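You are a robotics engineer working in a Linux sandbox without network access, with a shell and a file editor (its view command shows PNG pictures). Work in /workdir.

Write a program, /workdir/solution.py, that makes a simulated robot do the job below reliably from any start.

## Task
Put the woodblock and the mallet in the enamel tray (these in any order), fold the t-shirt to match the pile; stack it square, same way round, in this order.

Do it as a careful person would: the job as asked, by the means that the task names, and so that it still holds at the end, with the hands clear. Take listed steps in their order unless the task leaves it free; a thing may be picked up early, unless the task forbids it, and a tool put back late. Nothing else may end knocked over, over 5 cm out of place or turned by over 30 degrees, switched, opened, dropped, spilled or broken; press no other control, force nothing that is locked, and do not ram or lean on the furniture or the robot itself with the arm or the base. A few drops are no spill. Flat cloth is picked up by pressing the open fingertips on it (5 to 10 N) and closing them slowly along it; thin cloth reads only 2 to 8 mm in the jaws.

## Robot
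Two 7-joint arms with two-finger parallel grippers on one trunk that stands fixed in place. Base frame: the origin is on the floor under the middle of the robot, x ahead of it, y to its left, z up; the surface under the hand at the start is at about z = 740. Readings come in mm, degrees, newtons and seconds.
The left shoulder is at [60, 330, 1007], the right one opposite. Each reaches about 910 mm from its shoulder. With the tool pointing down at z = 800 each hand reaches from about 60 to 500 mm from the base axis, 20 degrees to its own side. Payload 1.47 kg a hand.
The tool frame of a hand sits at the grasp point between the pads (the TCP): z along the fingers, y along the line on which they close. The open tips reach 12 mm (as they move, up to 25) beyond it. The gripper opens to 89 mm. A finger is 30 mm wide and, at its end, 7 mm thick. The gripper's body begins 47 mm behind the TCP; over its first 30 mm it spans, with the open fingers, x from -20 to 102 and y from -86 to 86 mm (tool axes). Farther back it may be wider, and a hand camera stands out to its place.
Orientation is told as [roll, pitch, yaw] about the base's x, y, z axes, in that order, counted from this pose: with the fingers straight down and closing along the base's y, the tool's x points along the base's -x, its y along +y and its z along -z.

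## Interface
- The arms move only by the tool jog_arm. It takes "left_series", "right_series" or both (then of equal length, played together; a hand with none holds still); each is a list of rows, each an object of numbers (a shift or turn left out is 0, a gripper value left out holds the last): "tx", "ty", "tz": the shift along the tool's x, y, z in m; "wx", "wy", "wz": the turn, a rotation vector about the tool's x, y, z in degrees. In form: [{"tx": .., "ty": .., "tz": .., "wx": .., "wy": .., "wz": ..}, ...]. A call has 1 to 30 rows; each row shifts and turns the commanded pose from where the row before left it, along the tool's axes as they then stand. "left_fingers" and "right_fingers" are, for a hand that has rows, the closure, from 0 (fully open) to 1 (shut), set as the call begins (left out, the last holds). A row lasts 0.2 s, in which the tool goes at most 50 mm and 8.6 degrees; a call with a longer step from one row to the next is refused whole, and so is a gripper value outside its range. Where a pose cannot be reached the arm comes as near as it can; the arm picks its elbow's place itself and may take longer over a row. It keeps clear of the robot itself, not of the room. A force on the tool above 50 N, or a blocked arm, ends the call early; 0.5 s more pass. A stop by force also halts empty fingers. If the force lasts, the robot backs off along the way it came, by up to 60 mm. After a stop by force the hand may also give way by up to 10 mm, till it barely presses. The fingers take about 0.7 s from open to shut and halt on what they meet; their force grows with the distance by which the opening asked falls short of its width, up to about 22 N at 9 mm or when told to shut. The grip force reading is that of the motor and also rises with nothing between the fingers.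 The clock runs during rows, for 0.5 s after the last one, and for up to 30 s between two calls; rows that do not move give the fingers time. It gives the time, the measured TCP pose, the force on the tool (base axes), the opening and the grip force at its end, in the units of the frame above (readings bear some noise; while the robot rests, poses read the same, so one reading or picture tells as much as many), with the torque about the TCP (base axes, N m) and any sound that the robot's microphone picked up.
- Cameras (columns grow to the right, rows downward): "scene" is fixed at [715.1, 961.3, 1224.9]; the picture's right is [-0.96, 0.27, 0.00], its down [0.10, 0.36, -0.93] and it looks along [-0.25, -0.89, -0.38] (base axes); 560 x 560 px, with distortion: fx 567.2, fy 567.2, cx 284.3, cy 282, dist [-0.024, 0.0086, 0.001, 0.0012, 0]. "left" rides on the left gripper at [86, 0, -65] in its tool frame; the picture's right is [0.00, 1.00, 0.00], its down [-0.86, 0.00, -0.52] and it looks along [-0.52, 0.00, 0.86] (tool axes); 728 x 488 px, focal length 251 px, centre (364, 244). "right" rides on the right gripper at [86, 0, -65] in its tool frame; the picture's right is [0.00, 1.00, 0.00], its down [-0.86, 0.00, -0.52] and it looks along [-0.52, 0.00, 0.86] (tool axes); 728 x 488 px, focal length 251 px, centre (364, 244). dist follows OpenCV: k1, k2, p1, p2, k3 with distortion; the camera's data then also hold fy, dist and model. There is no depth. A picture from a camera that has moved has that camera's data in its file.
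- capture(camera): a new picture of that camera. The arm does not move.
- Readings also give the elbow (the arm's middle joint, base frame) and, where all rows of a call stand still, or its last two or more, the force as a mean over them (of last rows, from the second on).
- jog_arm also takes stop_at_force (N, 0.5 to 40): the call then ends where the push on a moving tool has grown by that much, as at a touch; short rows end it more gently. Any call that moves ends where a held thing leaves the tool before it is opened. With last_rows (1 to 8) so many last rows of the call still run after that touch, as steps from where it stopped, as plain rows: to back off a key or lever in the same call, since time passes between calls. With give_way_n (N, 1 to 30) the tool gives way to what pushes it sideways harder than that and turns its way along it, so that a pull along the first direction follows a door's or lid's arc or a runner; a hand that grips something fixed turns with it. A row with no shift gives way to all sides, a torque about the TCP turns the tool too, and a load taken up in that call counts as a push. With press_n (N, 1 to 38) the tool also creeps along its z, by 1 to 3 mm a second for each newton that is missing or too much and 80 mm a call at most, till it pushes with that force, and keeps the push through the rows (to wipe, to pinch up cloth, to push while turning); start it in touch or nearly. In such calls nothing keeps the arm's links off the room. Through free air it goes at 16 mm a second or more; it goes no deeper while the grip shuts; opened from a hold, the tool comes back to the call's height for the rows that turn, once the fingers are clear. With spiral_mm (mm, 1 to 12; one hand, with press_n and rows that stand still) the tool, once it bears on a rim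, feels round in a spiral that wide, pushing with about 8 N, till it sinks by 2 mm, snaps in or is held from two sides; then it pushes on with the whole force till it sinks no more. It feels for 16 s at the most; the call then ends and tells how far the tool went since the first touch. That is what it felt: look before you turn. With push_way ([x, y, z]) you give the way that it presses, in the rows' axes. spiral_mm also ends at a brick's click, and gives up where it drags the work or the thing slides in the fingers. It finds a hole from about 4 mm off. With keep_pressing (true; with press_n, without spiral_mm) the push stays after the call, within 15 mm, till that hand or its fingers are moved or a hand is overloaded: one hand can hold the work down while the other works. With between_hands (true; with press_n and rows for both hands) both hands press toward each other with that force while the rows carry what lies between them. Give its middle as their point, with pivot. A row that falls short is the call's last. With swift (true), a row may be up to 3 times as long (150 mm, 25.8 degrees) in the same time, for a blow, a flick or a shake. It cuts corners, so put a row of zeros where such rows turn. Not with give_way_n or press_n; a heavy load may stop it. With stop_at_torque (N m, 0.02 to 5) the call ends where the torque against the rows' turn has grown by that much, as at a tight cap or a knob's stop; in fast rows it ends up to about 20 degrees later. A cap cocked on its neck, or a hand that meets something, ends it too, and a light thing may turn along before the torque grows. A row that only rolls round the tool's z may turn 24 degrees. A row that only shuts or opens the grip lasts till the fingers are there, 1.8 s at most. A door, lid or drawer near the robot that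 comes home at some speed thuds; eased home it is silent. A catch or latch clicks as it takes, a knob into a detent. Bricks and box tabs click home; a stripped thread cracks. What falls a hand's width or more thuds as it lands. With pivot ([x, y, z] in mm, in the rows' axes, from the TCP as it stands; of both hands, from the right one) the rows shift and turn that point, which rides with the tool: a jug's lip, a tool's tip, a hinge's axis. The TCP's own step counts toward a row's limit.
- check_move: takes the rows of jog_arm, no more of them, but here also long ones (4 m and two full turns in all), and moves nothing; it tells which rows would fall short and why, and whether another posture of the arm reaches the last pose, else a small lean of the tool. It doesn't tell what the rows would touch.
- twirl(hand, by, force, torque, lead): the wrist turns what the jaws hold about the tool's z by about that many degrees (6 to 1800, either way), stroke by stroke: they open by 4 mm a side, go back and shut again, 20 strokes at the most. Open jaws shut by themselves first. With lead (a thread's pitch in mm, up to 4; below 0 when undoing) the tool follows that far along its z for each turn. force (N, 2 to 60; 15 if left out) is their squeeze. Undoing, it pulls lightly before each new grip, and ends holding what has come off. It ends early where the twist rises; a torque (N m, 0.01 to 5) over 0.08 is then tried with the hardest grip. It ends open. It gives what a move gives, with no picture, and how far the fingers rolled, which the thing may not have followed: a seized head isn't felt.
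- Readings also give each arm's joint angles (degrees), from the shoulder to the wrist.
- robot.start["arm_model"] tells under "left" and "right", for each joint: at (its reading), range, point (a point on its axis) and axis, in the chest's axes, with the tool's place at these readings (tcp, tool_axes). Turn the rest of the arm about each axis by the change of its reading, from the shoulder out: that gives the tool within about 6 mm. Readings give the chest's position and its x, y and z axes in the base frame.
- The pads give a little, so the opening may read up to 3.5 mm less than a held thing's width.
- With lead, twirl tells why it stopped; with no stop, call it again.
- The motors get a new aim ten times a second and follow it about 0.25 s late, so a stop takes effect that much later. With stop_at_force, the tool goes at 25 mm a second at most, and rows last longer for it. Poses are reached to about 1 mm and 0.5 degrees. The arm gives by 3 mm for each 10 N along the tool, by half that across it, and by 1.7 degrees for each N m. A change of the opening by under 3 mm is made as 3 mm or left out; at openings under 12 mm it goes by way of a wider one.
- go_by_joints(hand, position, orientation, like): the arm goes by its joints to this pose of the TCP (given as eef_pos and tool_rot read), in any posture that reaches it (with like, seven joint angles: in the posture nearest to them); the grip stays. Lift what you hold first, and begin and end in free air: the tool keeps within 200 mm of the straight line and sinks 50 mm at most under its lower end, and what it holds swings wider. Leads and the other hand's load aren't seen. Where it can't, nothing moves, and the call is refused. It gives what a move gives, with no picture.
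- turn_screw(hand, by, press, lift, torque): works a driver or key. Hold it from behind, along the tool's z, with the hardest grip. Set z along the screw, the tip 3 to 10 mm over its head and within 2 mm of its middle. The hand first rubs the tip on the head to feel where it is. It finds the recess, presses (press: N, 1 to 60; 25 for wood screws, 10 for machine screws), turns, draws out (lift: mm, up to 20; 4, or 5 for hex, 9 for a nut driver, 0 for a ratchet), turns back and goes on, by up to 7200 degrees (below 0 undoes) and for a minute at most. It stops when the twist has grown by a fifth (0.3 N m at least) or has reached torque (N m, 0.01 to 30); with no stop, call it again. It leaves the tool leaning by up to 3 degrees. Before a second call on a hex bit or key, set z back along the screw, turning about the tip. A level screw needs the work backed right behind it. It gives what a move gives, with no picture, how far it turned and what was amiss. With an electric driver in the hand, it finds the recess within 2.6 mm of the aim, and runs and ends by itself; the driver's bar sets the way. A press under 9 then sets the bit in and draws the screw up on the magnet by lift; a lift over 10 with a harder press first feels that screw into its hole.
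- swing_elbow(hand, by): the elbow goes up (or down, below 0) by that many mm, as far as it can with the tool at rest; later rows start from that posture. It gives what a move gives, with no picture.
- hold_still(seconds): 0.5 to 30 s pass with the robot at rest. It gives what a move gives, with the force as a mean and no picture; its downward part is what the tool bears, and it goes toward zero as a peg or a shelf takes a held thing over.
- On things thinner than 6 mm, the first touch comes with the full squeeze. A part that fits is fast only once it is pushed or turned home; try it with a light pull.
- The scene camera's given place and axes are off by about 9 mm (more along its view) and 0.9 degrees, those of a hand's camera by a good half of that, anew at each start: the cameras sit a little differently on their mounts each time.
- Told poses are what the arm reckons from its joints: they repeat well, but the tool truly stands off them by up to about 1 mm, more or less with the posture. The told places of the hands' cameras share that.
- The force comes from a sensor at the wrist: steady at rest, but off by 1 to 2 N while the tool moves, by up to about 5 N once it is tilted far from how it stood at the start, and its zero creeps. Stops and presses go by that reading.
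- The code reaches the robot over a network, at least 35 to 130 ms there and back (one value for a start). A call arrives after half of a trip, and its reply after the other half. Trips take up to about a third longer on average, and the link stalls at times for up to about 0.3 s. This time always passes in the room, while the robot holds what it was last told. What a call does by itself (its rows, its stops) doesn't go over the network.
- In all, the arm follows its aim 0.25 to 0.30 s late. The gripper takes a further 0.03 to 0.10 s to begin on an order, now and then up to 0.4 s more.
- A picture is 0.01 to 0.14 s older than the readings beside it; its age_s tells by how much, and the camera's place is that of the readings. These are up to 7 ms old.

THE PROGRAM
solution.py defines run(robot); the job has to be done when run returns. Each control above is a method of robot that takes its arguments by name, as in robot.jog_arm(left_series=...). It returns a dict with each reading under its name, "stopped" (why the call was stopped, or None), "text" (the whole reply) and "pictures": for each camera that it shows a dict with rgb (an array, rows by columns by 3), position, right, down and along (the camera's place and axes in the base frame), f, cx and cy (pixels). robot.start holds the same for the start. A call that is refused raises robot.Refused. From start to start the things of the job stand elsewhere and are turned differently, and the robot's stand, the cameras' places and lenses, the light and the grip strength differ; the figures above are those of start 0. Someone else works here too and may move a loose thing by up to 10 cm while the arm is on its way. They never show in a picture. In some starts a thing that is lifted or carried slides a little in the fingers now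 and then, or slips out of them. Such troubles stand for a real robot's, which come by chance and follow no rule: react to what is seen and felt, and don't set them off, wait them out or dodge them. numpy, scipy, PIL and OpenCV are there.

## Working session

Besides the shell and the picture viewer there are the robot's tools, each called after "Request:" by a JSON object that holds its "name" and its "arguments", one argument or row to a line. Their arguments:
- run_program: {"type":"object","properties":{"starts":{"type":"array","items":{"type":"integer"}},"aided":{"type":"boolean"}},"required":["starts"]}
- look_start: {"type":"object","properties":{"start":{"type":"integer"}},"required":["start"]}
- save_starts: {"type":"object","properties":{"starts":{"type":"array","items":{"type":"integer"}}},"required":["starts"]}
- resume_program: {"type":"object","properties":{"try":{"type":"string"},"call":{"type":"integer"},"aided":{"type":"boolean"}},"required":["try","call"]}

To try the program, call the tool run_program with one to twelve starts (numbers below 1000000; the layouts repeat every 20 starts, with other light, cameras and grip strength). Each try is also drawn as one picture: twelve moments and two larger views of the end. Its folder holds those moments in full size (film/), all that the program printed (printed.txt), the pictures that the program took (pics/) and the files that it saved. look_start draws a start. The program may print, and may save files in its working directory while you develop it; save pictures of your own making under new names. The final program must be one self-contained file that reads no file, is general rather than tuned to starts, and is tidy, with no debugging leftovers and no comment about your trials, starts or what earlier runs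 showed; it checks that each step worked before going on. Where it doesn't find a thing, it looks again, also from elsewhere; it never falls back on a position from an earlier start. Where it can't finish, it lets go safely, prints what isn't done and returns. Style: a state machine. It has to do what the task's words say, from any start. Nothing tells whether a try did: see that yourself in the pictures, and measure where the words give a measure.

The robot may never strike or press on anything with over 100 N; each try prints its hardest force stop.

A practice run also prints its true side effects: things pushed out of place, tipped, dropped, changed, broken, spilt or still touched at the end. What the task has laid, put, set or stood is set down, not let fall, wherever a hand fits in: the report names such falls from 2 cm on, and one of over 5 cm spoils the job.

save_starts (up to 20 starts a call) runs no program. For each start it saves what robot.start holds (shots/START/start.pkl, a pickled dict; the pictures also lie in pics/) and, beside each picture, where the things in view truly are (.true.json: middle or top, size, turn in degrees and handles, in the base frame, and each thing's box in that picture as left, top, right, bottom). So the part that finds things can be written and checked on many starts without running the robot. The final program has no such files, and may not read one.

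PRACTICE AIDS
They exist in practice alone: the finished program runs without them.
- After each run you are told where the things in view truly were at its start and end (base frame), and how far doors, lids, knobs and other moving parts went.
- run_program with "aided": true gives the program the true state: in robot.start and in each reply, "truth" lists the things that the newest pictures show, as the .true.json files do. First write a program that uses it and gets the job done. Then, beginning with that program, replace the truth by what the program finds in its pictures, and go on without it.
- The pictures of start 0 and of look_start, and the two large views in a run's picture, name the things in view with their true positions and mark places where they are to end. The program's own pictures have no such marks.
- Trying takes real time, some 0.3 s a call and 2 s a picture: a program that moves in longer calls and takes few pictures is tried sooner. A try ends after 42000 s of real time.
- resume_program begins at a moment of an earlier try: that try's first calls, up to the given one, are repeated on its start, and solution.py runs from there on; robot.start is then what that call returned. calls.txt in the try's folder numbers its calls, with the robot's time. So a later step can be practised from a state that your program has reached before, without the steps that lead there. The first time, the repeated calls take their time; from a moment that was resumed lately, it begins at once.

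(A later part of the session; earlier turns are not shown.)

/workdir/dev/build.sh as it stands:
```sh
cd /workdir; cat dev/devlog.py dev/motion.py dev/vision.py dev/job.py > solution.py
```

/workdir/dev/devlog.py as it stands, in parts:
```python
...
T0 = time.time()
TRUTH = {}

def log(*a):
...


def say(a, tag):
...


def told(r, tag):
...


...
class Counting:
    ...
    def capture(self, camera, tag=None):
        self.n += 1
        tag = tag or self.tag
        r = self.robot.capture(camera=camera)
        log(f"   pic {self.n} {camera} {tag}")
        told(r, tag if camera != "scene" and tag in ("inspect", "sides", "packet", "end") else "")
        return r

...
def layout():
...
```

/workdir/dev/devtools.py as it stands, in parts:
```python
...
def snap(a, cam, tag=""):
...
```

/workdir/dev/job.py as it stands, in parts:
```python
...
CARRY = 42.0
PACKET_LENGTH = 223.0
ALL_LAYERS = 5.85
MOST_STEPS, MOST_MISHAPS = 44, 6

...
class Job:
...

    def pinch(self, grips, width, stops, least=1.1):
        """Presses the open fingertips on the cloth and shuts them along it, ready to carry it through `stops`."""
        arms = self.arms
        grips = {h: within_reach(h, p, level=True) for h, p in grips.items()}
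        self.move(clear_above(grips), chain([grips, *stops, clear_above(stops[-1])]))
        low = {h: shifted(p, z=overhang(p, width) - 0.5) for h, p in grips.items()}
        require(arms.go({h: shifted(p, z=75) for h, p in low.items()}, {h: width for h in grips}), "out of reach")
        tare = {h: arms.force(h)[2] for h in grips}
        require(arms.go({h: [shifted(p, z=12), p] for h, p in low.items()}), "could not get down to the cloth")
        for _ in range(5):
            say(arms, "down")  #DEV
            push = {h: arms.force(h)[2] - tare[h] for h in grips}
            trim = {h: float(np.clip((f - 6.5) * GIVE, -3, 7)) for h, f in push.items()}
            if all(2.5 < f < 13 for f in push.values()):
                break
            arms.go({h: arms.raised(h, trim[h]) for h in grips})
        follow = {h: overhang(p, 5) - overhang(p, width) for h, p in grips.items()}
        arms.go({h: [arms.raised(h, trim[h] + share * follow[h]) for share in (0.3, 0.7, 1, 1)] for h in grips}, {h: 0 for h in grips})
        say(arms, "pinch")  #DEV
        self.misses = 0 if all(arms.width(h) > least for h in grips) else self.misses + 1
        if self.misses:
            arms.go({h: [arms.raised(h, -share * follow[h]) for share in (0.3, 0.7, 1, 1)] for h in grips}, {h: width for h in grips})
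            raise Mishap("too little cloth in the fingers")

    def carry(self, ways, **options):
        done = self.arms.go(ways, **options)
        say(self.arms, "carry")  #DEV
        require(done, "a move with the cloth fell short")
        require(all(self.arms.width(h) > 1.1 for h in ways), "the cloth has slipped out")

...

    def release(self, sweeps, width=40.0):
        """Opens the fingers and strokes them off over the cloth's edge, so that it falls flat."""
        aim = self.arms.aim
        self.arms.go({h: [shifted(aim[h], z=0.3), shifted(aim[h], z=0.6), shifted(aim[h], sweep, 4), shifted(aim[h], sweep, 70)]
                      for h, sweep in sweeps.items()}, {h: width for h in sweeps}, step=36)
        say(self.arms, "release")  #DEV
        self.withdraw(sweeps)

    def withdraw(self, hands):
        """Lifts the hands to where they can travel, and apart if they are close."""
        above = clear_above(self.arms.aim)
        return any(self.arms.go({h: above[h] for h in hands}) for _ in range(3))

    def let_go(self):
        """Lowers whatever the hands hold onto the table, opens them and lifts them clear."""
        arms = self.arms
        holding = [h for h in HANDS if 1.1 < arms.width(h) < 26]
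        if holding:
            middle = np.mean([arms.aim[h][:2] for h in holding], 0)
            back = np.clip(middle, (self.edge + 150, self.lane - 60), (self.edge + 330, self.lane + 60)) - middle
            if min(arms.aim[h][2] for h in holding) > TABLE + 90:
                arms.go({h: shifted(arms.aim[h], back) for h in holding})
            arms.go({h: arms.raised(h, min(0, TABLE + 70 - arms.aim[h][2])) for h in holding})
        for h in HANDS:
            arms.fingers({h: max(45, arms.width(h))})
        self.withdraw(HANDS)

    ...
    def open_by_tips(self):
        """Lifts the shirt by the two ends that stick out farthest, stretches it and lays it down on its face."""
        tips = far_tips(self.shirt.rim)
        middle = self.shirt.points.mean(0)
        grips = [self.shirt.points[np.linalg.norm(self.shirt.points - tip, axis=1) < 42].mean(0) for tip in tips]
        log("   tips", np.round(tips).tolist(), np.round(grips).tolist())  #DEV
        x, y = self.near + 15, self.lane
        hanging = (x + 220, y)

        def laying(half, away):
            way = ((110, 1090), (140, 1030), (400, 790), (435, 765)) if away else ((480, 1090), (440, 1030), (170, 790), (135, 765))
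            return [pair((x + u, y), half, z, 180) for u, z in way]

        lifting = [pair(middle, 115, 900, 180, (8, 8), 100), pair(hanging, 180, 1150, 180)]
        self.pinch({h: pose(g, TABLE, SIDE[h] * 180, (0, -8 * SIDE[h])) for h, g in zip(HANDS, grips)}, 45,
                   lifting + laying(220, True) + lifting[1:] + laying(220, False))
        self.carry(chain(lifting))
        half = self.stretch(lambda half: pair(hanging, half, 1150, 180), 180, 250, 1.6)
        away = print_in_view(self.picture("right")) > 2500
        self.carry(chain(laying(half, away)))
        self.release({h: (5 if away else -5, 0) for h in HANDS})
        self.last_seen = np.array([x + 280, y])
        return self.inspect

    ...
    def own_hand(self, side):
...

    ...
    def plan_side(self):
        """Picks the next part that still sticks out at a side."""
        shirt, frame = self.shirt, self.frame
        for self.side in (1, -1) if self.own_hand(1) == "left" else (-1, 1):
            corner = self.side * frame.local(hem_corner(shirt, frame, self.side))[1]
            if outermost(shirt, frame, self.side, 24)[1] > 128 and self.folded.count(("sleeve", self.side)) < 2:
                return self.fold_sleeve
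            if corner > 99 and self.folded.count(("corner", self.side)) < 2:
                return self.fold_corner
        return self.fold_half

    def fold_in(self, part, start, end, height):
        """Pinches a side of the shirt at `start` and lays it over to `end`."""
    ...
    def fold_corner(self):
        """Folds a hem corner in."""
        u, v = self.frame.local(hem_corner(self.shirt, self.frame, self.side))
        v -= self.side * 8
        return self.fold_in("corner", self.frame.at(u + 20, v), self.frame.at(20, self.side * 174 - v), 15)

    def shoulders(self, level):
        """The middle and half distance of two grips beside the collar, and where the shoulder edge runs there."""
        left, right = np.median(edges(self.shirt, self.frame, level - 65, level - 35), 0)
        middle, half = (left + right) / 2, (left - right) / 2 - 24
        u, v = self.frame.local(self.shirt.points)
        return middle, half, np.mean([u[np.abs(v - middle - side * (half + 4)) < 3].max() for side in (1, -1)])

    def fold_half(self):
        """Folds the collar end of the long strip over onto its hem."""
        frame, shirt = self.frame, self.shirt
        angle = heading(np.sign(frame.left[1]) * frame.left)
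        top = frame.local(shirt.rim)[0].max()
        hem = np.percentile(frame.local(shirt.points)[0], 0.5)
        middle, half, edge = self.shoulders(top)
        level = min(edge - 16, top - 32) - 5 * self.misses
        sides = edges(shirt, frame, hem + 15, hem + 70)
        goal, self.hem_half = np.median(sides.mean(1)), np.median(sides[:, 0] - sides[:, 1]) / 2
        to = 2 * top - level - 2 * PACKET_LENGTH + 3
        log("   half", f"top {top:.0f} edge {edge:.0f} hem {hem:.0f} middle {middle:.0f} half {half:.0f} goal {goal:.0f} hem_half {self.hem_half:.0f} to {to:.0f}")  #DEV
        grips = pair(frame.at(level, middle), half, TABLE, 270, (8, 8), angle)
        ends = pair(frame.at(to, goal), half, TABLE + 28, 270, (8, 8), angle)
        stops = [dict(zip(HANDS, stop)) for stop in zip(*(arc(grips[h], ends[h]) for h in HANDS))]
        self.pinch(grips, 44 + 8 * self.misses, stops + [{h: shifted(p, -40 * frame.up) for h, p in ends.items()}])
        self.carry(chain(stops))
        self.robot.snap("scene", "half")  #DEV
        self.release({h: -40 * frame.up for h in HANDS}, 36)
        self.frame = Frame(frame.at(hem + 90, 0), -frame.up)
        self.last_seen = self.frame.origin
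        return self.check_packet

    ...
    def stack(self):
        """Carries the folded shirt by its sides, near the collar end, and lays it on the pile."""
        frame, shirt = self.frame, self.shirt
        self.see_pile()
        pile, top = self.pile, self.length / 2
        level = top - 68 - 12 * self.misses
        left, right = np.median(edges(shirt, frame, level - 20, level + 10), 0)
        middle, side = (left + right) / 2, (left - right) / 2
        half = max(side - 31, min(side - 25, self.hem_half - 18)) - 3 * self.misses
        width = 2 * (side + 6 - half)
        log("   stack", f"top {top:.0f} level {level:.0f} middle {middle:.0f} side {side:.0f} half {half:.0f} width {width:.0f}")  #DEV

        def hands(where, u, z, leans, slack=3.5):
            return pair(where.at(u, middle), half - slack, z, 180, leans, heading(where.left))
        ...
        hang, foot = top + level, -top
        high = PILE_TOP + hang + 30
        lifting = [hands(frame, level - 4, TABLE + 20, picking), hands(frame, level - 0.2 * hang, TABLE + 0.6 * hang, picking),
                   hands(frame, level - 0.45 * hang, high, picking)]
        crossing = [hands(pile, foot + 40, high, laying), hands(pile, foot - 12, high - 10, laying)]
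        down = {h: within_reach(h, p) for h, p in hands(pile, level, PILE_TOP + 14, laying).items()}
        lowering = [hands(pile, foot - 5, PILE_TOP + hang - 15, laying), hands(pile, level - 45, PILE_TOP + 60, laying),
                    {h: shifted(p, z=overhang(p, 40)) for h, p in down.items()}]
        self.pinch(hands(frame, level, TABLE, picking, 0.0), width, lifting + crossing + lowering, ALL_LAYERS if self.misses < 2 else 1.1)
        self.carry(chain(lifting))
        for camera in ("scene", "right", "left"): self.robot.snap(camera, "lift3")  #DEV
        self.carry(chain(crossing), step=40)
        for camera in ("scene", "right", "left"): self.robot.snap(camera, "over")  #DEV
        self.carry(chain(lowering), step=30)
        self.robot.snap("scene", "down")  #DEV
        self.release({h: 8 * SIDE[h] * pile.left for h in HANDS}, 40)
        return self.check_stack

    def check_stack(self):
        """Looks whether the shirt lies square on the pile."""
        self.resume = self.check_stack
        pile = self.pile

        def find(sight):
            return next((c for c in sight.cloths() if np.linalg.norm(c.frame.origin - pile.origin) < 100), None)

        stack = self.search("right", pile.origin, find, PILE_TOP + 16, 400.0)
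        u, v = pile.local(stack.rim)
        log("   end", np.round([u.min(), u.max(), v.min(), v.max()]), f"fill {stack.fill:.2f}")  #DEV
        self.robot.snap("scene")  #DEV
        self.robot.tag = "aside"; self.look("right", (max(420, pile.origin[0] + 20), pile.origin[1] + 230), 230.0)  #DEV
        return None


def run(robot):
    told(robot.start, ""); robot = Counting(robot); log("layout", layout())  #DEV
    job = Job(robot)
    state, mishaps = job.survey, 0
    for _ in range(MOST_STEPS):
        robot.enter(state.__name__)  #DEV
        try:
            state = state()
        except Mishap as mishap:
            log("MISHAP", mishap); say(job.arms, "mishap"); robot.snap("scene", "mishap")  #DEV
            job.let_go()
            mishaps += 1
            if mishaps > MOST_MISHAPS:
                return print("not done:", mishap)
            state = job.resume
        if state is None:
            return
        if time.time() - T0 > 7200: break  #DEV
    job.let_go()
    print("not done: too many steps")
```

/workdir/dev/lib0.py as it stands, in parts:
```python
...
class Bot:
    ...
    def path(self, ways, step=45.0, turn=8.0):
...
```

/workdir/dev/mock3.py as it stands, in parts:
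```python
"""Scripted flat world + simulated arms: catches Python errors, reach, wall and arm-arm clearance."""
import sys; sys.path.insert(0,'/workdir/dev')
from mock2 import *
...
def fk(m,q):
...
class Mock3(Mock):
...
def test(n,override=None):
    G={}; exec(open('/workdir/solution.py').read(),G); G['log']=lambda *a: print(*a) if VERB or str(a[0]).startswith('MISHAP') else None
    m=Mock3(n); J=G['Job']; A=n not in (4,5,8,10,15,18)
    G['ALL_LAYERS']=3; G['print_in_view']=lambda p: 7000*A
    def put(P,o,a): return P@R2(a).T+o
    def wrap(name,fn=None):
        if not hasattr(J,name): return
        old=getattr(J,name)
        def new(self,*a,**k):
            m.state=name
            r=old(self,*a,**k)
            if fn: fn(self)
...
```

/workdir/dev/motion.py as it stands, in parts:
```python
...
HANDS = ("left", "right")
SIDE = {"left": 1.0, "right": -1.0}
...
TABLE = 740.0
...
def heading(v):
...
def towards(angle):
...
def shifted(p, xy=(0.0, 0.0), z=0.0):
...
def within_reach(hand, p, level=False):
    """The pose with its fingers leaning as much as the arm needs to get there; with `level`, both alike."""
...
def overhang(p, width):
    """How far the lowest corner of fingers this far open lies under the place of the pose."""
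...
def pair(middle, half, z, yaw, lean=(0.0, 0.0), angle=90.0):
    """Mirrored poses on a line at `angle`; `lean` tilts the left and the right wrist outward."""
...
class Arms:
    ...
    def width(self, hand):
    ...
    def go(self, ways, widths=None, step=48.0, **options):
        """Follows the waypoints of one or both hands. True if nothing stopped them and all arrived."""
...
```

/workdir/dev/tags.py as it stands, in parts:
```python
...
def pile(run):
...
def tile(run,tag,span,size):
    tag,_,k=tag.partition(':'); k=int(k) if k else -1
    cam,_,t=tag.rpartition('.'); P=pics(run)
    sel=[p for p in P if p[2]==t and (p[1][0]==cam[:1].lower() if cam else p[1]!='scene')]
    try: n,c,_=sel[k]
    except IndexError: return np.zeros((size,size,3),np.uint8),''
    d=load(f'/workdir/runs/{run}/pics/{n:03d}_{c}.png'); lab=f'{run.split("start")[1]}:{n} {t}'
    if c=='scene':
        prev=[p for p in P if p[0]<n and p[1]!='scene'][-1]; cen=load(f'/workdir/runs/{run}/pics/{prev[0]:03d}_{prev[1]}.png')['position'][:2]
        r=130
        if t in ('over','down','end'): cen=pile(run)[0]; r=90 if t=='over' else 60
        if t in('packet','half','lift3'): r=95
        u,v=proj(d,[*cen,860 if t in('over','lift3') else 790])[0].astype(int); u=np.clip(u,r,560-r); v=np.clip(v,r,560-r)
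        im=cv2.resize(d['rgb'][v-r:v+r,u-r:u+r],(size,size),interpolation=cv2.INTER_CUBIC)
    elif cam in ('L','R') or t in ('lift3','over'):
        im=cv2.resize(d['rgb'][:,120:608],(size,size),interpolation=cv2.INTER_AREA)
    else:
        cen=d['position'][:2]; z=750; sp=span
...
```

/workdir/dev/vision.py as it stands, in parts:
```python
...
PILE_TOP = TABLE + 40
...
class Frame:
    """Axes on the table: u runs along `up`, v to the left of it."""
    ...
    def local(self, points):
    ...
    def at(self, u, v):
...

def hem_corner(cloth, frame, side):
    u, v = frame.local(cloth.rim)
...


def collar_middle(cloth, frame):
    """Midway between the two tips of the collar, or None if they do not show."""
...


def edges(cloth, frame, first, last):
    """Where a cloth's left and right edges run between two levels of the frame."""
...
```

```bash
cd /workdir; cat > dev/ed.py <<'EOF'
class Ed:
    def __init__(s,path): s.path=path; s.s=open(path).read()
    def rep(s,a,b,n=1):
        assert s.s.count(a)==n,(s.s.count(a),a); s.s=s.s.replace(a,b)
    def swap(s,start,end,new):
        i=s.s.index(start); j=s.s.index(end,i) if end else len(s.s); s.s=s.s[:i]+new+s.s[j:]
    def save(s): open(s.path,'w').write(s.s)
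EOF
cat > /tmp/edit.py <<'EOF'
import sys; sys.path.insert(0,'/workdir/dev')
from ed import Ed
v=Ed('dev/vision.py')
v.swap('def hem_corner','def collar_middle','''def hem_corner(cloth, frame, side, weight=1.0):
    """The point of the outline that lies farthest out and, by `weight`, farthest down."""
    u, v = frame.local(cloth.rim)
    out = np.where(u < u.min() + 90, side * v - weight * u, -np.inf)
    return cloth.rim[out > out.max() - 2].mean(0)


def inside_tip(cloth, tip):
    """The middle of the cloth round one of its tips."""
    return cloth.points[np.linalg.norm(cloth.points - tip, axis=1) < 42].mean(0)


''')
v.save()
j=Ed('dev/job.py')
j.rep("ALL_LAYERS = 5.85\n","ANY_CLOTH, SHOULDER_LAYERS, PACKET_LAYERS = 1.1, 2.5, 5.85\nLAYING_DRIFT = 3.5\n")
j.rep("stops, least=1.1):","stops, least=ANY_CLOTH):")
j.rep("self.misses = 0 if all(arms.width(h) > least for h in grips) else self.misses + 1",
      "enough = min(map(arms.width, grips)) > (least if self.misses < 2 else ANY_CLOTH)\n        self.misses = 0 if enough else self.misses + 1")
j.rep("        if self.misses:\n","        if not enough:\n")
j.rep("all(self.arms.width(h) > 1.1 for h in ways)","min(map(self.arms.width, ways)) > ANY_CLOTH")
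j.rep("if 1.1 < arms.width(h) < 26","if ANY_CLOTH < arms.width(h) < 24")
j.rep("grips = [self.shirt.points[np.linalg.norm(self.shirt.points - tip, axis=1) < 42].mean(0) for tip in tips]","grips = [inside_tip(self.shirt, tip) for tip in tips]")
j.rep("            corner = self.side * frame.local(hem_corner(shirt, frame, self.side))[1]\n",
      "            flank = np.median((self.side * edges(shirt, frame, 130, 230)).max(1))\n            corner = self.side * frame.local(hem_corner(shirt, frame, self.side, 0.4))[1]\n")
j.rep("if corner > 99 and","if corner > min(flank, 100) + 10 and")
j.swap('        u, v = self.frame.local(hem_corner(self.shirt, self.frame, self.side))','    def shoulders','''        frame, side = self.frame, self.side
        tip = hem_corner(self.shirt, frame, side, 0.4)
        u, v = frame.local(inside_tip(self.shirt, tip))[0], frame.local(tip)[1] - side * 13
        return self.fold_in("corner", frame.at(u, v), frame.at(20, side * 178 - v), 15)

''')
j.swap('    def shoulders','        stops = [dict(zip','''    def fold_half(self):
        """Folds the collar end of the long strip over onto its hem."""
        frame, shirt = self.frame, self.shirt
        angle = heading(np.sign(frame.left[1]) * frame.left)
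        u, v = frame.local(shirt.points)
        top, hem = u.max(), np.percentile(u, 0.5)
        left, right = np.median(edges(shirt, frame, top - 65, top - 35), 0)
        middle, half = (left + right) / 2, (left - right) / 2 - 24
        levels = {self.own_hand(side): u[np.abs(v - middle - side * (half + 10)) < 3].max() - 16 - 5 * self.misses for side in (1, -1)}
        sides = edges(shirt, frame, hem + 15, hem + 70)
        goal, self.hem_half = np.median(sides.mean(1)), np.median(sides[:, 0] - sides[:, 1]) / 2
        to = 2 * (top - PACKET_LENGTH) - np.mean(list(levels.values()))
        log("   half", f"top {top:.0f} levels {np.round(list(levels.values()))} hem {hem:.0f} middle {middle:.0f} half {half:.0f} goal {goal:.0f} hem_half {self.hem_half:.0f} to {to:.0f}")  #DEV
        grips = {h: pair(frame.at(levels[h], middle), half, TABLE, 270, (8, 8), angle)[h] for h in HANDS}
        ends = pair(frame.at(to, goal), half, TABLE + 28, 270, (8, 8), angle)
''')
j.rep("PACKET_LENGTH = 223.0","PACKET_LENGTH = 222.0")
j.rep("for h, p in ends.items()}])","for h, p in ends.items()}], SHOULDER_LAYERS)")
j.rep("        pile, top = self.pile, self.length / 2\n","        pile = Frame(self.pile.at(-1, 1.5), towards(heading(self.pile.up) - LAYING_DRIFT))\n        top = self.length / 2\n")
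j.rep("ALL_LAYERS if self.misses < 2 else 1.1)","PACKET_LAYERS)")
j.rep('''for h in HANDS}, 40)
        return self.check_stack
''','''for h in HANDS}, 40)
        self.robot.snap("scene", "pat")  #DEV
        for u, out, spread in PATS[layout() % 3]:  #DEV
            self.pat(hands(pile, level + u, PILE_TOP + 9, laying, -out), spread * pile.left)
            self.robot.snap("scene", "pat")  #DEV
        return self.check_stack

    def pat(self, places, spread):
        """Presses the shut fingertips lightly on the shirt and draws them apart a little."""
        ways = {}
        for h, p in places.items():
            p = within_reach(h, p)
            low = shifted(p, z=overhang(p, 0))
            ways[h] = [shifted(low, z=55), low, shifted(low, SIDE[h] * spread, 0.5), shifted(low, SIDE[h] * spread, 60)]
        self.arms.go(ways, {h: 0 for h in ways}, step=24)
        self.withdraw(ways)
''')
j.rep("def run(robot):","PATS = {0: [(0, 12, 0), (0, 6, 8)], 1: [(0, 4, 8), (-45, 14, 0)], 2: [(0, 20, 0), (0, -2, 14)]}  #DEV\n\n\ndef run(robot):")
j.save()
d=Ed('dev/devlog.py')
d.rep('''told(r, tag if camera != "scene" and tag in ("inspect", "sides", "packet", "end") else "")''','''told(r, tag if tag == "pat" or camera != "scene" and tag in ("inspect", "sides", "packet", "end") else "")''')
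d.save()
m=Ed('dev/mock3.py'); m.rep("G['ALL_LAYERS']=3","G['PACKET_LAYERS']=3"); m.save()
t=Ed('dev/tags.py'); t.rep("if t in ('over','down','end')","if t in ('over','down','end','pat')"); t.save()
EOF
python3 /tmp/edit.py && sh dev/build.sh && python3 dev/mock3.py 0 4 6 8 9 12 14 15
```

```text
0 robot time 303 calls 143 pics 46 cpu 18
4 robot time 282 calls 134 pics 43 cpu 21
6 robot time 303 calls 143 pics 46 cpu 19
8 robot time 284 calls 134 pics 43 cpu 19
9 robot time 299 calls 143 pics 46 cpu 18
12 robot time 302 calls 143 pics 46 cpu 19
14 robot time 301 calls 143 pics 46 cpu 18
15 robot time 280 calls 134 pics 43 cpu 18
```

```bash
cd /workdir; sed -i 's/PATS\[layout() % 3\]/PATS[(robot_layout[0] or 0) % 3]/; s/log("layout", layout())  #DEV/robot_layout.append(layout()); log("layout", layout())  #DEV/' dev/job.py; sed -i 's/^TRUTH = {}/TRUTH = {}\nrobot_layout = []/' dev/devlog.py; sh dev/build.sh; python3 dev/mock3.py 7 10
```

```text
7 robot time 298 calls 143 pics 46 cpu 22
10 robot time 280 calls 134 pics 43 cpu 18
     stack short -4 ('left', [407.0, -79.0, 941.0])
```

```bash
cd /workdir; python3 - <<'EOF' 2>&1 | tail -42 | cut -c1-150
import sys,os; sys.path.insert(0,'dev'); sys.argv=['x']
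import mock3; from mock3 import *
os.chdir('/tmp')
old=Mock3.step
def step(s,h):
    old(s,h)
    if s.state=='stack' and h=='left' and s.p[h][2]>900: print(np.round(s.p[h]),np.round(s.q[h]).astype(int),np.round(fk(s.m[h],s.q[h])[0]-s.p[h]))
Mock3.step=step
test(10)
EOF
```

```text
[672. 276. 904.] [ -3  31   2  86  21  64 -10] [-0. -0. -0.]
[630. 170. 901.] [ 6 24  4 98 22 56 -2] [-0.  0. -0.]
[617. 170. 945.] [ 6 19  4 98 21 60  0] [-0.  0. -0.]
[604. 170. 989.] [ 6 15  4 97 21 66  2] [-0.  0. -0.]
[584. 136. 989.] [  8  12   5 102  22  62   6] [-0.  0. -0.]
[564. 103. 989.] [ 10   9   7 106  23  58  10] [-0.  0. -0.]
[544.  69. 988.] [ 13   7   9 110  24  54  14] [-0.  0. -0.]
[524.  36. 988.] [ 15   5  11 113  25  51  18] [-0.  0. -0.]
[504.   2. 988.] [ 18   4  13 115  25  47  23] [-0.  0. -0.]
[485. -31. 988.] [ 21   4  15 116  25  43  28] [-0.  0. -0.]
[465. -65. 988.] [ 23   4  17 117  24  40  34] [-0.  0. -0.]
[445. -98. 987.] [ 26   5  19 117  23  36  40] [-0.  0. -0.]
[ 425. -132.  987.] [ 29   6  21 117  20  32  46] [-0.  0. -0.]
[ 405. -166.  987.] [ 32   8  22 115  17  29  54] [-0. -0. -0.]
[ 385. -199.  987.] [ 36  11  22 113  12  26  62] [-0. -0. -0.]
[ 365. -233.  986.] [ 41  14  21 111   6  24  71] [-0. -0. -0.]
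[ 345. -266.  986.] [ 46  17  19 107   0  23  80] [-0.  0. -0.]
[ 321. -274.  981.] [ 49  17  18 108  -3  22  85] [ 0.  0. -0.]
[ 296. -282.  976.] [ 52  17  17 109  -6  21  90] [0. 0. 0.]
[ 299. -281.  959.] [ 52  18  17 111  -6  18  90] [ 0.  0. -0.]
[ 302. -280.  941.] [ 52  20  16 111  -7  16  89] [0. 0. 0.]
[ 324. -273.  925.] [ 49  22  17 112  -5  14  86] [-0.  0.  0.]
[ 346. -266.  909.] [ 46  24  18 111  -4  12  82] [-0.  0.  0.]
[ 441. -186.  908.] [ 21  24  33 115   3  14  63] [-0.  0.  0.]
[ 429. -148.  919.] [ 11  17  42 123  10  13  56] [-0.  0.  0.]
[ 417. -110.  930.] [ -3   9  54 130  23  15  45] [-0.  0.  0.]
[405. -72. 941.] [-17  -3  65 134  47  22  26] [-0.  0.  0.]
[411. -91. 932.] [-16   6  66 133  30  16  39] [-0.  0.  0.]
[ 417. -110.  922.] [ -9  12  60 130  15  12  51] [-0.  0.  0.]
[ 423. -129.  913.] [  0  17  51 127   7  11  57] [-0.  0.  0.]
[ 429. -148.  904.] [  7  20  44 124   2  11  62] [-0.  0.  0.]
[ 429. -148.  907.] [  7  20  45 123   2  11  62] [-0.  0.  0.]
[ 418. -114.  924.] [ -9  13  60 130  12  13  53] [-0.  0.  0.]
[407. -79. 941.] [-37  -4  86 132  48  22  26] [ 0. -1.  3.]
[ 407. -101.  930.] [-12   7  63 132  27  14  42] [-2. -1. -1.]
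[ 407. -122.  920.] [ -4  13  56 130  14  11  53] [-0.  0.  0.]
[ 407. -143.  909.] [  5  16  48 127   6  10  61] [-0.  0.  0.]
[ 386. -162.  907.] [ 12  16  44 127   2   9  67] [-0.  0.  0.]
[ 376. -128.  924.] [ -6   9  61 133  17  10  55] [-0.  0.  0.]
[365. -95. 941.] [-30 -18  81 134  65  30  20] [0. 0. 0.]
10 robot time 280 calls 134 pics 43 cpu 18
     stack short -4 ('left', [407.0, -79.0, 941.0])
```

```bash
cd /workdir; cat > /tmp/edit.py <<'EOF'
import sys; sys.path.insert(0,'/workdir/dev')
from ed import Ed
j=Ed('dev/job.py')
j.rep("def release(self, sweeps, width=40.0):","def stroke_off(self, sweeps, width):")
j.rep('''        say(self.arms, "release")  #DEV
        self.withdraw(sweeps)
''','''        say(self.arms, "release")  #DEV

    def release(self, sweeps, width=40.0):
        self.stroke_off(sweeps, width)
        self.withdraw(sweeps)
''')
j.rep("self.release({h: 8 * SIDE[h] * pile.left for h in HANDS}, 40)","self.stroke_off({h: 8 * SIDE[h] * pile.left for h in HANDS}, 40)")
j.rep("        self.withdraw(ways)\n","")
j.rep('''"pat")  #DEV
        return self.check_stack''','''"pat")  #DEV
        self.withdraw(HANDS)
        return self.check_stack''')
j.save()
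EOF
python3 /tmp/edit.py && sh dev/build.sh && python3 dev/mock3.py 10 6 14
```

```text
10 robot time 275 calls 132 pics 43 cpu 18
6 robot time 297 calls 141 pics 46 cpu 19
14 robot time 296 calls 141 pics 46 cpu 17
```

Request:
{"name": "run_program", "arguments": {
  "starts": [62,70,71,73,74,76,78,79,86,89,95,97],
  "aided": true
}}

```text
start 62: the program ran to its end; ended at 308 s after 182 calls; force stops 0; side effects: none; picture: runs/011_start62/film.png
truly, at the start (base frame, mm): woodblock middle [330.0, 213.0, 765.0], turned 137.0 degrees; tray top [445.0, 386.0, 744.0], turned -93.0 degrees; mallet middle [609.0, 206.0, 760.0], turned 58.0 degrees; yellow t-shirt middle [488.0, -43.0, 771.0], its own corners (two of the hem, then the upper outer ends) [[565.0, -36.0, 741.0], [493.0, -46.0, 741.0], [437.0, 58.0, 741.0], [542.0, -118.0, 741.0]], the middle of its top edge [403.0, -19.0, 745.0], 21% lying open; enamel tray middle [445.0, 386.0, 752.0], turned -93.0 degrees; folded yellow t-shirt middle [428.0, -379.0, 771.0], turned -79.0 degrees; folded yellow t-shirt middle [438.0, -367.0, 750.0], turned -82.0 degrees
truly, at the end (base frame, mm): woodblock middle [401.0, 422.0, 769.0], turned 86.0 degrees; tray top [445.0, 386.0, 744.0], turned -93.0 degrees; mallet middle [443.0, 356.0, 764.0], turned 85.0 degrees; yellow t-shirt middle [420.0, -378.0, 794.0], its own corners (two of the hem, then the upper outer ends) [[481.0, -338.0, 790.0], [478.0, -395.0, 789.0], [447.0, -402.0, 793.0], [450.0, -347.0, 791.0]], the middle of its top edge [532.0, -356.0, 783.0], 29% lying open; folded yellow t-shirt middle [428.0, -379.0, 771.0], turned -79.0 degrees; folded yellow t-shirt middle [438.0, -367.0, 750.0], turned -82.0 degrees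; enamel tray middle [445.0, 386.0, 752.0], turned -93.0 degrees; washing tub middle [753.0, -348.0, 782.0], turned -89.0 degrees

start 70: the program ran to its end; ended at 675 s after 312 calls; force stops 0; side effects: ts tray was pushed out of place; picture: runs/011_start70/film.png
truly, at the start (base frame, mm): woodblock middle [347.0, 340.0, 765.0], turned 14.0 degrees; tray top [415.0, 513.0, 744.0], turned -96.0 degrees; mallet middle [578.0, 265.0, 760.0], turned -46.0 degrees; yellow t-shirt middle [492.0, 83.0, 771.0], its own corners (two of the hem, then the upper outer ends) [[415.0, 76.0, 741.0], [487.0, 86.0, 741.0], [543.0, -18.0, 741.0], [438.0, 159.0, 741.0]], the middle of its top edge [577.0, 59.0, 745.0], 20% lying open; folded yellow t-shirt middle [438.0, -318.0, 771.0], turned -69.0 degrees; folded yellow t-shirt middle [447.0, -309.0, 750.0], turned -72.0 degrees
truly, at the end (base frame, mm): woodblock middle [410.0, 604.0, 769.0], turned 13.0 degrees; tray top [420.0, 577.0, 744.0], turned -96.0 degrees; mallet middle [458.0, 344.0, 760.0], turned -63.0 degrees; yellow t-shirt middle [492.0, 83.0, 771.0], its own corners (two of the hem, then the upper outer ends) [[415.0, 76.0, 741.0], [487.0, 86.0, 741.0], [543.0, -18.0, 741.0], [438.0, 159.0, 741.0]], the middle of its top edge [577.0, 59.0, 745.0], 20% lying open; folded yellow t-shirt middle [438.0, -318.0, 771.0], turned -69.0 degrees; folded yellow t-shirt middle [447.0, -309.0, 750.0], turned -72.0 degrees; enamel tray middle [420.0, 577.0, 752.0], turned -96.0 degrees; washing tub middle [792.0, -270.0, 782.0], turned -80.0 degrees
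not done: too many steps

start 71: the program ran to its end; ended at 322 s after 183 calls; force stops 0; side effects: none; picture: runs/011_start71/film.png
truly, at the start (base frame, mm): woodblock middle [283.0, 291.0, 765.0], turned 140.0 degrees; tray top [459.0, 484.0, 744.0], turned -93.0 degrees; mallet middle [419.0, 262.0, 760.0], turned -37.0 degrees; yellow t-shirt middle [438.0, 57.0, 771.0], its own corners (two of the hem, then the upper outer ends) [[515.0, 64.0, 741.0], [443.0, 54.0, 741.0], [387.0, 158.0, 741.0], [492.0, -18.0, 741.0]], the middle of its top edge [353.0, 81.0, 745.0], 21% lying open; enamel tray middle [459.0, 484.0, 752.0], turned -93.0 degrees; folded yellow t-shirt middle [397.0, -268.0, 771.0], turned -92.0 degrees; folded yellow t-shirt middle [407.0, -267.0, 750.0], turned -95.0 degrees
truly, at the end (base frame, mm): woodblock middle [412.0, 523.0, 769.0], turned 86.0 degrees; tray top [459.0, 484.0, 744.0], turned -93.0 degrees; mallet middle [455.0, 455.0, 764.0], turned -93.0 degrees; yellow t-shirt middle [386.0, -271.0, 795.0], its own corners (two of the hem, then the upper outer ends) [[449.0, -236.0, 792.0], [423.0, -313.0, 789.0], [409.0, -303.0, 797.0], [396.0, -270.0, 797.0]], the middle of its top edge [499.0, -267.0, 784.0], 29% lying open; folded yellow t-shirt middle [397.0, -268.0, 771.0], turned -92.0 degrees; folded yellow t-shirt middle [407.0, -267.0, 750.0], turned -95.0 degrees; enamel tray middle [459.0, 484.0, 752.0], turned -93.0 degrees; washing tub middle [706.0, -275.0, 782.0], turned -100.0 degrees
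truly, parts that move: brown carton left bottom flap turns from 90 (shut) to 0 (open) degrees: 0 at the start, 0 to 0 on the way, 0 at the end; brown carton front bottom flap turns from 90 (shut) to 0 (open) degrees: 0 at the start, 0 to 0 on the way, 0 at the end; brown carton left wall turns from 90 (shut) to 0 (open) degrees: 2 at the start, 2 to 2 on the way, 2 at the end; brown carton back bottom flap turns from 90 (shut) to 0 (open) degrees: 0 at the start, 0 to 0 on the way, 0 at the end; brown carton back wall turns from 90 (shut) to 0 (open) degrees: 178 at the start, 178 to 178 on the way, 178 at the end

start 73: the program ran to its end; ended at 338 s after 194 calls; force stops 0; side effects: ts tray was pushed out of place; picture: runs/011_start73/film.png
truly, at the start (base frame, mm): woodblock middle [380.0, 238.0, 765.0], turned -31.0 degrees; tray top [473.0, 481.0, 744.0], turned -78.0 degrees; mallet middle [495.0, 261.0, 760.0], turned 168.0 degrees; yellow t-shirt middle [488.0, 7.0, 771.0], its own corners (two of the hem, then the upper outer ends) [[565.0, 14.0, 741.0], [493.0, 4.0, 741.0], [437.0, 108.0, 741.0], [542.0, -68.0, 741.0]], the middle of its top edge [403.0, 31.0, 745.0], 21% lying open; folded yellow t-shirt middle [441.0, -363.0, 771.0], turned -94.0 degrees; folded yellow t-shirt middle [451.0, -364.0, 750.0], turned -97.0 degrees; enamel tray middle [473.0, 481.0, 752.0], turned -78.0 degrees
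truly, at the end (base frame, mm): woodblock middle [419.0, 577.0, 769.0], turned -85.0 degrees; tray top [467.0, 547.0, 744.0], turned -85.0 degrees; mallet middle [471.0, 517.0, 764.0], turned 94.0 degrees; yellow t-shirt middle [428.0, -361.0, 795.0], its own corners (two of the hem, then the upper outer ends) [[506.0, -311.0, 794.0], [488.0, -407.0, 790.0], [438.0, -393.0, 792.0], [419.0, -324.0, 790.0]], the middle of its top edge [542.0, -368.0, 783.0], 28% lying open; folded yellow t-shirt middle [441.0, -363.0, 771.0], turned -94.0 degrees; folded yellow t-shirt middle [451.0, -364.0, 750.0], turned -97.0 degrees; enamel tray middle [467.0, 547.0, 752.0], turned -85.0 degrees; washing tub middle [743.0, -370.0, 782.0], turned -94.0 degrees

start 74: the program ran to its end; ended at 331 s after 197 calls; force stops 0; side effects: none; picture: runs/011_start74/film.png
truly, at the start (base frame, mm): woodblock middle [394.0, 182.0, 765.0], turned 77.0 degrees; tray top [515.0, 370.0, 744.0], turned -96.0 degrees; mallet middle [651.0, 172.0, 760.0], turned 153.0 degrees; yellow t-shirt middle [538.0, -93.0, 771.0], its own corners (two of the hem, then the upper outer ends) [[615.0, -86.0, 741.0], [543.0, -96.0, 741.0], [487.0, 8.0, 741.0], [592.0, -168.0, 741.0]], the middle of its top edge [453.0, -69.0, 745.0], 21% lying open; folded yellow t-shirt middle [490.0, -419.0, 771.0], turned -85.0 degrees; folded yellow t-shirt middle [502.0, -412.0, 750.0], turned -88.0 degrees; enamel tray middle [515.0, 370.0, 752.0], turned -96.0 degrees
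truly, at the end (base frame, mm): woodblock middle [471.0, 408.0, 769.0], turned 84.0 degrees; tray top [515.0, 370.0, 744.0], turned -96.0 degrees; mallet middle [509.0, 341.0, 764.0], turned 83.0 degrees; yellow t-shirt middle [481.0, -427.0, 793.0], its own corners (two of the hem, then the upper outer ends) [[544.0, -362.0, 791.0], [526.0, -464.0, 790.0], [505.0, -461.0, 792.0], [523.0, -400.0, 786.0]], the middle of its top edge [599.0, -431.0, 783.0], 31% lying open; folded yellow t-shirt middle [490.0, -419.0, 771.0], turned -85.0 degrees; folded yellow t-shirt middle [502.0, -412.0, 750.0], turned -88.0 degrees; enamel tray middle [515.0, 370.0, 752.0], turned -96.0 degrees

start 76: the program ran to its end; ended at 290 s after 181 calls; force stops 0; side effects: none; picture: runs/011_start76/film.png
truly, at the start (base frame, mm): woodblock middle [327.0, 297.0, 765.0], turned 53.0 degrees; tray top [483.0, 523.0, 744.0], turned -75.0 degrees; mallet middle [524.0, 305.0, 760.0], turned -22.0 degrees; yellow t-shirt middle [488.0, 57.0, 771.0], its own corners (two of the hem, then the upper outer ends) [[565.0, 64.0, 741.0], [493.0, 54.0, 741.0], [437.0, 158.0, 741.0], [542.0, -18.0, 741.0]], the middle of its top edge [403.0, 81.0, 745.0], 21% lying open; folded yellow t-shirt middle [393.0, -286.0, 771.0], turned -87.0 degrees; folded yellow t-shirt middle [404.0, -281.0, 750.0], turned -90.0 degrees
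truly, at the end (base frame, mm): woodblock middle [430.0, 544.0, 769.0], turned 104.0 degrees; tray top [483.0, 523.0, 744.0], turned -75.0 degrees; mallet middle [490.0, 493.0, 764.0], turned -76.0 degrees; yellow t-shirt middle [382.0, -279.0, 793.0], its own corners (two of the hem, then the upper outer ends) [[456.0, -240.0, 791.0], [439.0, -331.0, 790.0], [393.0, -317.0, 788.0], [394.0, -241.0, 799.0]], the middle of its top edge [496.0, -282.0, 783.0], 31% lying open; folded yellow t-shirt middle [393.0, -286.0, 771.0], turned -87.0 degrees; folded yellow t-shirt middle [404.0, -281.0, 750.0], turned -90.0 degrees; enamel tray middle [483.0, 523.0, 752.0], turned -75.0 degrees

start 78: the program ran to its end; ended at 284 s after 171 calls; force stops 0; side effects: none; picture: runs/011_start78/film.png
truly, at the start (base frame, mm): woodblock middle [328.0, 335.0, 765.0], turned 148.0 degrees; tray top [432.0, 548.0, 744.0], turned -93.0 degrees; mallet middle [478.0, 352.0, 760.0], turned -111.0 degrees; yellow t-shirt middle [442.0, 83.0, 771.0], its own corners (two of the hem, then the upper outer ends) [[365.0, 76.0, 741.0], [437.0, 86.0, 741.0], [493.0, -18.0, 741.0], [388.0, 159.0, 741.0]], the middle of its top edge [527.0, 59.0, 745.0], 20% lying open; folded yellow t-shirt middle [421.0, -269.0, 771.0], turned -79.0 degrees; folded yellow t-shirt middle [431.0, -257.0, 750.0], turned -81.0 degrees; enamel tray middle [432.0, 548.0, 752.0], turned -93.0 degrees; washing tub middle [730.0, -289.0, 782.0], turned -82.0 degrees
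truly, at the end (base frame, mm): woodblock middle [390.0, 584.0, 769.0], turned 86.0 degrees; mallet middle [427.0, 518.0, 764.0], turned -93.0 degrees; yellow t-shirt middle [410.0, -277.0, 794.0], its own corners (two of the hem, then the upper outer ends) [[457.0, -227.0, 789.0], [454.0, -319.0, 789.0], [434.0, -326.0, 798.0], [422.0, -267.0, 790.0]], the middle of its top edge [529.0, -255.0, 783.0], 30% lying open; folded yellow t-shirt middle [421.0, -269.0, 771.0], turned -79.0 degrees; folded yellow t-shirt middle [431.0, -257.0, 750.0], turned -81.0 degrees; enamel tray middle [432.0, 548.0, 752.0], turned -93.0 degrees; washing tub middle [730.0, -289.0, 782.0], turned -82.0 degrees

start 79: the program ran to its end; ended at 314 s after 182 calls; force stops 0; side effects: none; picture: runs/011_start79/film.png
truly, at the start (base frame, mm): woodblock middle [346.0, 256.0, 765.0], turned 174.0 degrees; tray top [480.0, 433.0, 744.0], turned -89.0 degrees; mallet middle [563.0, 204.0, 760.0], turned -157.0 degrees; yellow t-shirt middle [488.0, -43.0, 771.0], its own corners (two of the hem, then the upper outer ends) [[565.0, -36.0, 741.0], [493.0, -46.0, 741.0], [437.0, 58.0, 741.0], [542.0, -118.0, 741.0]], the middle of its top edge [403.0, -19.0, 745.0], 21% lying open; enamel tray middle [480.0, 433.0, 752.0], turned -89.0 degrees; folded yellow t-shirt middle [447.0, -411.0, 771.0], turned -103.0 degrees; folded yellow t-shirt middle [457.0, -412.0, 750.0], turned -106.0 degrees
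truly, at the end (base frame, mm): woodblock middle [434.0, 464.0, 769.0], turned 92.0 degrees; tray top [480.0, 433.0, 744.0], turned -89.0 degrees; mallet middle [479.0, 403.0, 764.0], turned -88.0 degrees; yellow t-shirt middle [434.0, -403.0, 794.0], its own corners (two of the hem, then the upper outer ends) [[502.0, -367.0, 792.0], [456.0, -463.0, 787.0], [454.0, -450.0, 786.0], [448.0, -379.0, 793.0]], the middle of its top edge [554.0, -421.0, 783.0], 30% lying open; folded yellow t-shirt middle [447.0, -411.0, 771.0], turned -103.0 degrees; folded yellow t-shirt middle [457.0, -412.0, 750.0], turned -106.0 degrees; enamel tray middle [480.0, 433.0, 752.0], turned -89.0 degrees

start 86: the program ran to its end; ended at 304 s after 185 calls; force stops 0; side effects: none; picture: runs/011_start86/film.png
truly, at the start (base frame, mm): woodblock middle [328.0, 285.0, 765.0], turned -99.0 degrees; tray top [376.0, 508.0, 744.0], turned -83.0 degrees; mallet middle [545.0, 320.0, 760.0], turned -128.0 degrees; yellow t-shirt middle [438.0, 57.0, 771.0], its own corners (two of the hem, then the upper outer ends) [[515.0, 64.0, 741.0], [443.0, 54.0, 741.0], [387.0, 158.0, 741.0], [492.0, -18.0, 741.0]], the middle of its top edge [353.0, 81.0, 745.0], 21% lying open; folded yellow t-shirt middle [400.0, -361.0, 771.0], turned -91.0 degrees; enamel tray middle [376.0, 508.0, 752.0], turned -83.0 degrees; folded yellow t-shirt middle [410.0, -359.0, 750.0], turned -93.0 degrees; washing tub middle [750.0, -315.0, 782.0], turned -74.0 degrees
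truly, at the end (base frame, mm): woodblock middle [327.0, 538.0, 769.0], turned -84.0 degrees; tray top [376.0, 508.0, 744.0], turned -83.0 degrees; mallet middle [380.0, 479.0, 764.0], turned -83.0 degrees; yellow t-shirt middle [389.0, -362.0, 795.0], its own corners (two of the hem, then the upper outer ends) [[449.0, -328.0, 790.0], [427.0, -407.0, 792.0], [407.0, -400.0, 795.0], [408.0, -326.0, 800.0]], the middle of its top edge [502.0, -360.0, 783.0], 30% lying open; folded yellow t-shirt middle [400.0, -361.0, 771.0], turned -91.0 degrees; folded yellow t-shirt middle [410.0, -359.0, 750.0], turned -93.0 degrees; enamel tray middle [376.0, 508.0, 752.0], turned -83.0 degrees; washing tub middle [750.0, -315.0, 782.0], turned -74.0 degrees

start 89: the program ran to its end; ended at 333 s after 194 calls; force stops 0; side effects: none; picture: runs/011_start89/film.png
truly, at the start (base frame, mm): woodblock middle [404.0, 242.0, 765.0], turned -31.0 degrees; tray top [482.0, 417.0, 744.0], turned -104.0 degrees; mallet middle [573.0, 207.0, 760.0], turned -58.0 degrees; yellow t-shirt middle [538.0, -43.0, 771.0], its own corners (two of the hem, then the upper outer ends) [[615.0, -36.0, 741.0], [543.0, -46.0, 741.0], [487.0, 58.0, 741.0], [592.0, -118.0, 741.0]], the middle of its top edge [453.0, -19.0, 745.0], 21% lying open; enamel tray middle [482.0, 417.0, 752.0], turned -104.0 degrees
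truly, at the end (base frame, mm): woodblock middle [444.0, 462.0, 769.0], turned -104.0 degrees; mallet middle [474.0, 388.0, 764.0], turned -103.0 degrees; yellow t-shirt middle [456.0, -429.0, 794.0], its own corners (two of the hem, then the upper outer ends) [[532.0, -379.0, 790.0], [496.0, -462.0, 790.0], [483.0, -447.0, 794.0], [479.0, -404.0, 792.0]], the middle of its top edge [575.0, -420.0, 783.0], 30% lying open; folded yellow t-shirt middle [470.0, -435.0, 771.0], turned -89.0 degrees; folded yellow t-shirt middle [480.0, -431.0, 750.0], turned -91.0 degrees; enamel tray middle [482.0, 417.0, 752.0], turned -104.0 degrees; washing tub middle [825.0, -345.0, 782.0], turned -98.0 degrees

start 95: the program ran to its end; ended at 283 s after 171 calls; force stops 0; side effects: none; picture: runs/011_start95/film.png
truly, at the start (base frame, mm): woodblock middle [320.0, 288.0, 765.0], turned 24.0 degrees; tray top [451.0, 459.0, 744.0], turned -76.0 degrees; mallet middle [486.0, 243.0, 760.0], turned 136.0 degrees; yellow t-shirt middle [492.0, 33.0, 771.0], its own corners (two of the hem, then the upper outer ends) [[415.0, 26.0, 741.0], [487.0, 36.0, 741.0], [543.0, -68.0, 741.0], [438.0, 109.0, 741.0]], the middle of its top edge [577.0, 9.0, 745.0], 20% lying open; enamel tray middle [451.0, 459.0, 752.0], turned -76.0 degrees; folded yellow t-shirt middle [426.0, -361.0, 771.0], turned -67.0 degrees
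truly, at the end (base frame, mm): woodblock middle [399.0, 481.0, 769.0], turned 106.0 degrees; tray top [451.0, 459.0, 744.0], turned -76.0 degrees; mallet middle [455.0, 430.0, 764.0], turned 103.0 degrees; yellow t-shirt middle [412.0, -366.0, 794.0], its own corners (two of the hem, then the upper outer ends) [[458.0, -296.0, 791.0], [476.0, -399.0, 788.0], [459.0, -394.0, 787.0], [430.0, -329.0, 787.0]], the middle of its top edge [524.0, -323.0, 783.0], 32% lying open; folded yellow t-shirt middle [426.0, -361.0, 771.0], turned -67.0 degrees; folded yellow t-shirt middle [433.0, -354.0, 750.0], turned -70.0 degrees; enamel tray middle [451.0, 459.0, 752.0], turned -76.0 degrees; washing tub middle [763.0, -301.0, 782.0], turned -118.0 degrees

start 97: the program ran to its end; ended at 319 s after 181 calls; force stops 0; side effects: none; picture: runs/011_start97/film.png
truly, at the start (base frame, mm): woodblock middle [343.0, 292.0, 765.0], turned -105.0 degrees; tray top [413.0, 461.0, 744.0], turned -95.0 degrees; mallet middle [493.0, 292.0, 760.0], turned 103.0 degrees; yellow t-shirt middle [488.0, 7.0, 771.0], its own corners (two of the hem, then the upper outer ends) [[565.0, 14.0, 741.0], [493.0, 4.0, 741.0], [437.0, 108.0, 741.0], [542.0, -68.0, 741.0]], the middle of its top edge [403.0, 31.0, 745.0], 21% lying open; enamel tray middle [413.0, 461.0, 752.0], turned -95.0 degrees; folded yellow t-shirt middle [427.0, -373.0, 771.0], turned -74.0 degrees; folded yellow t-shirt middle [436.0, -361.0, 750.0], turned -76.0 degrees
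truly, at the end (base frame, mm): woodblock middle [369.0, 499.0, 769.0], turned -96.0 degrees; mallet middle [409.0, 431.0, 764.0], turned 83.0 degrees; yellow t-shirt middle [417.0, -381.0, 794.0], its own corners (two of the hem, then the upper outer ends) [[471.0, -321.0, 795.0], [477.0, -407.0, 793.0], [434.0, -416.0, 792.0], [434.0, -340.0, 794.0]], the middle of its top edge [535.0, -374.0, 783.0], 29% lying open; folded yellow t-shirt middle [427.0, -373.0, 771.0], turned -74.0 degrees; folded yellow t-shirt middle [436.0, -361.0, 750.0], turned -76.0 degrees; enamel tray middle [413.0, 461.0, 752.0], turned -95.0 degrees; washing tub middle [754.0, -340.0, 782.0], turned -103.0 degrees
```

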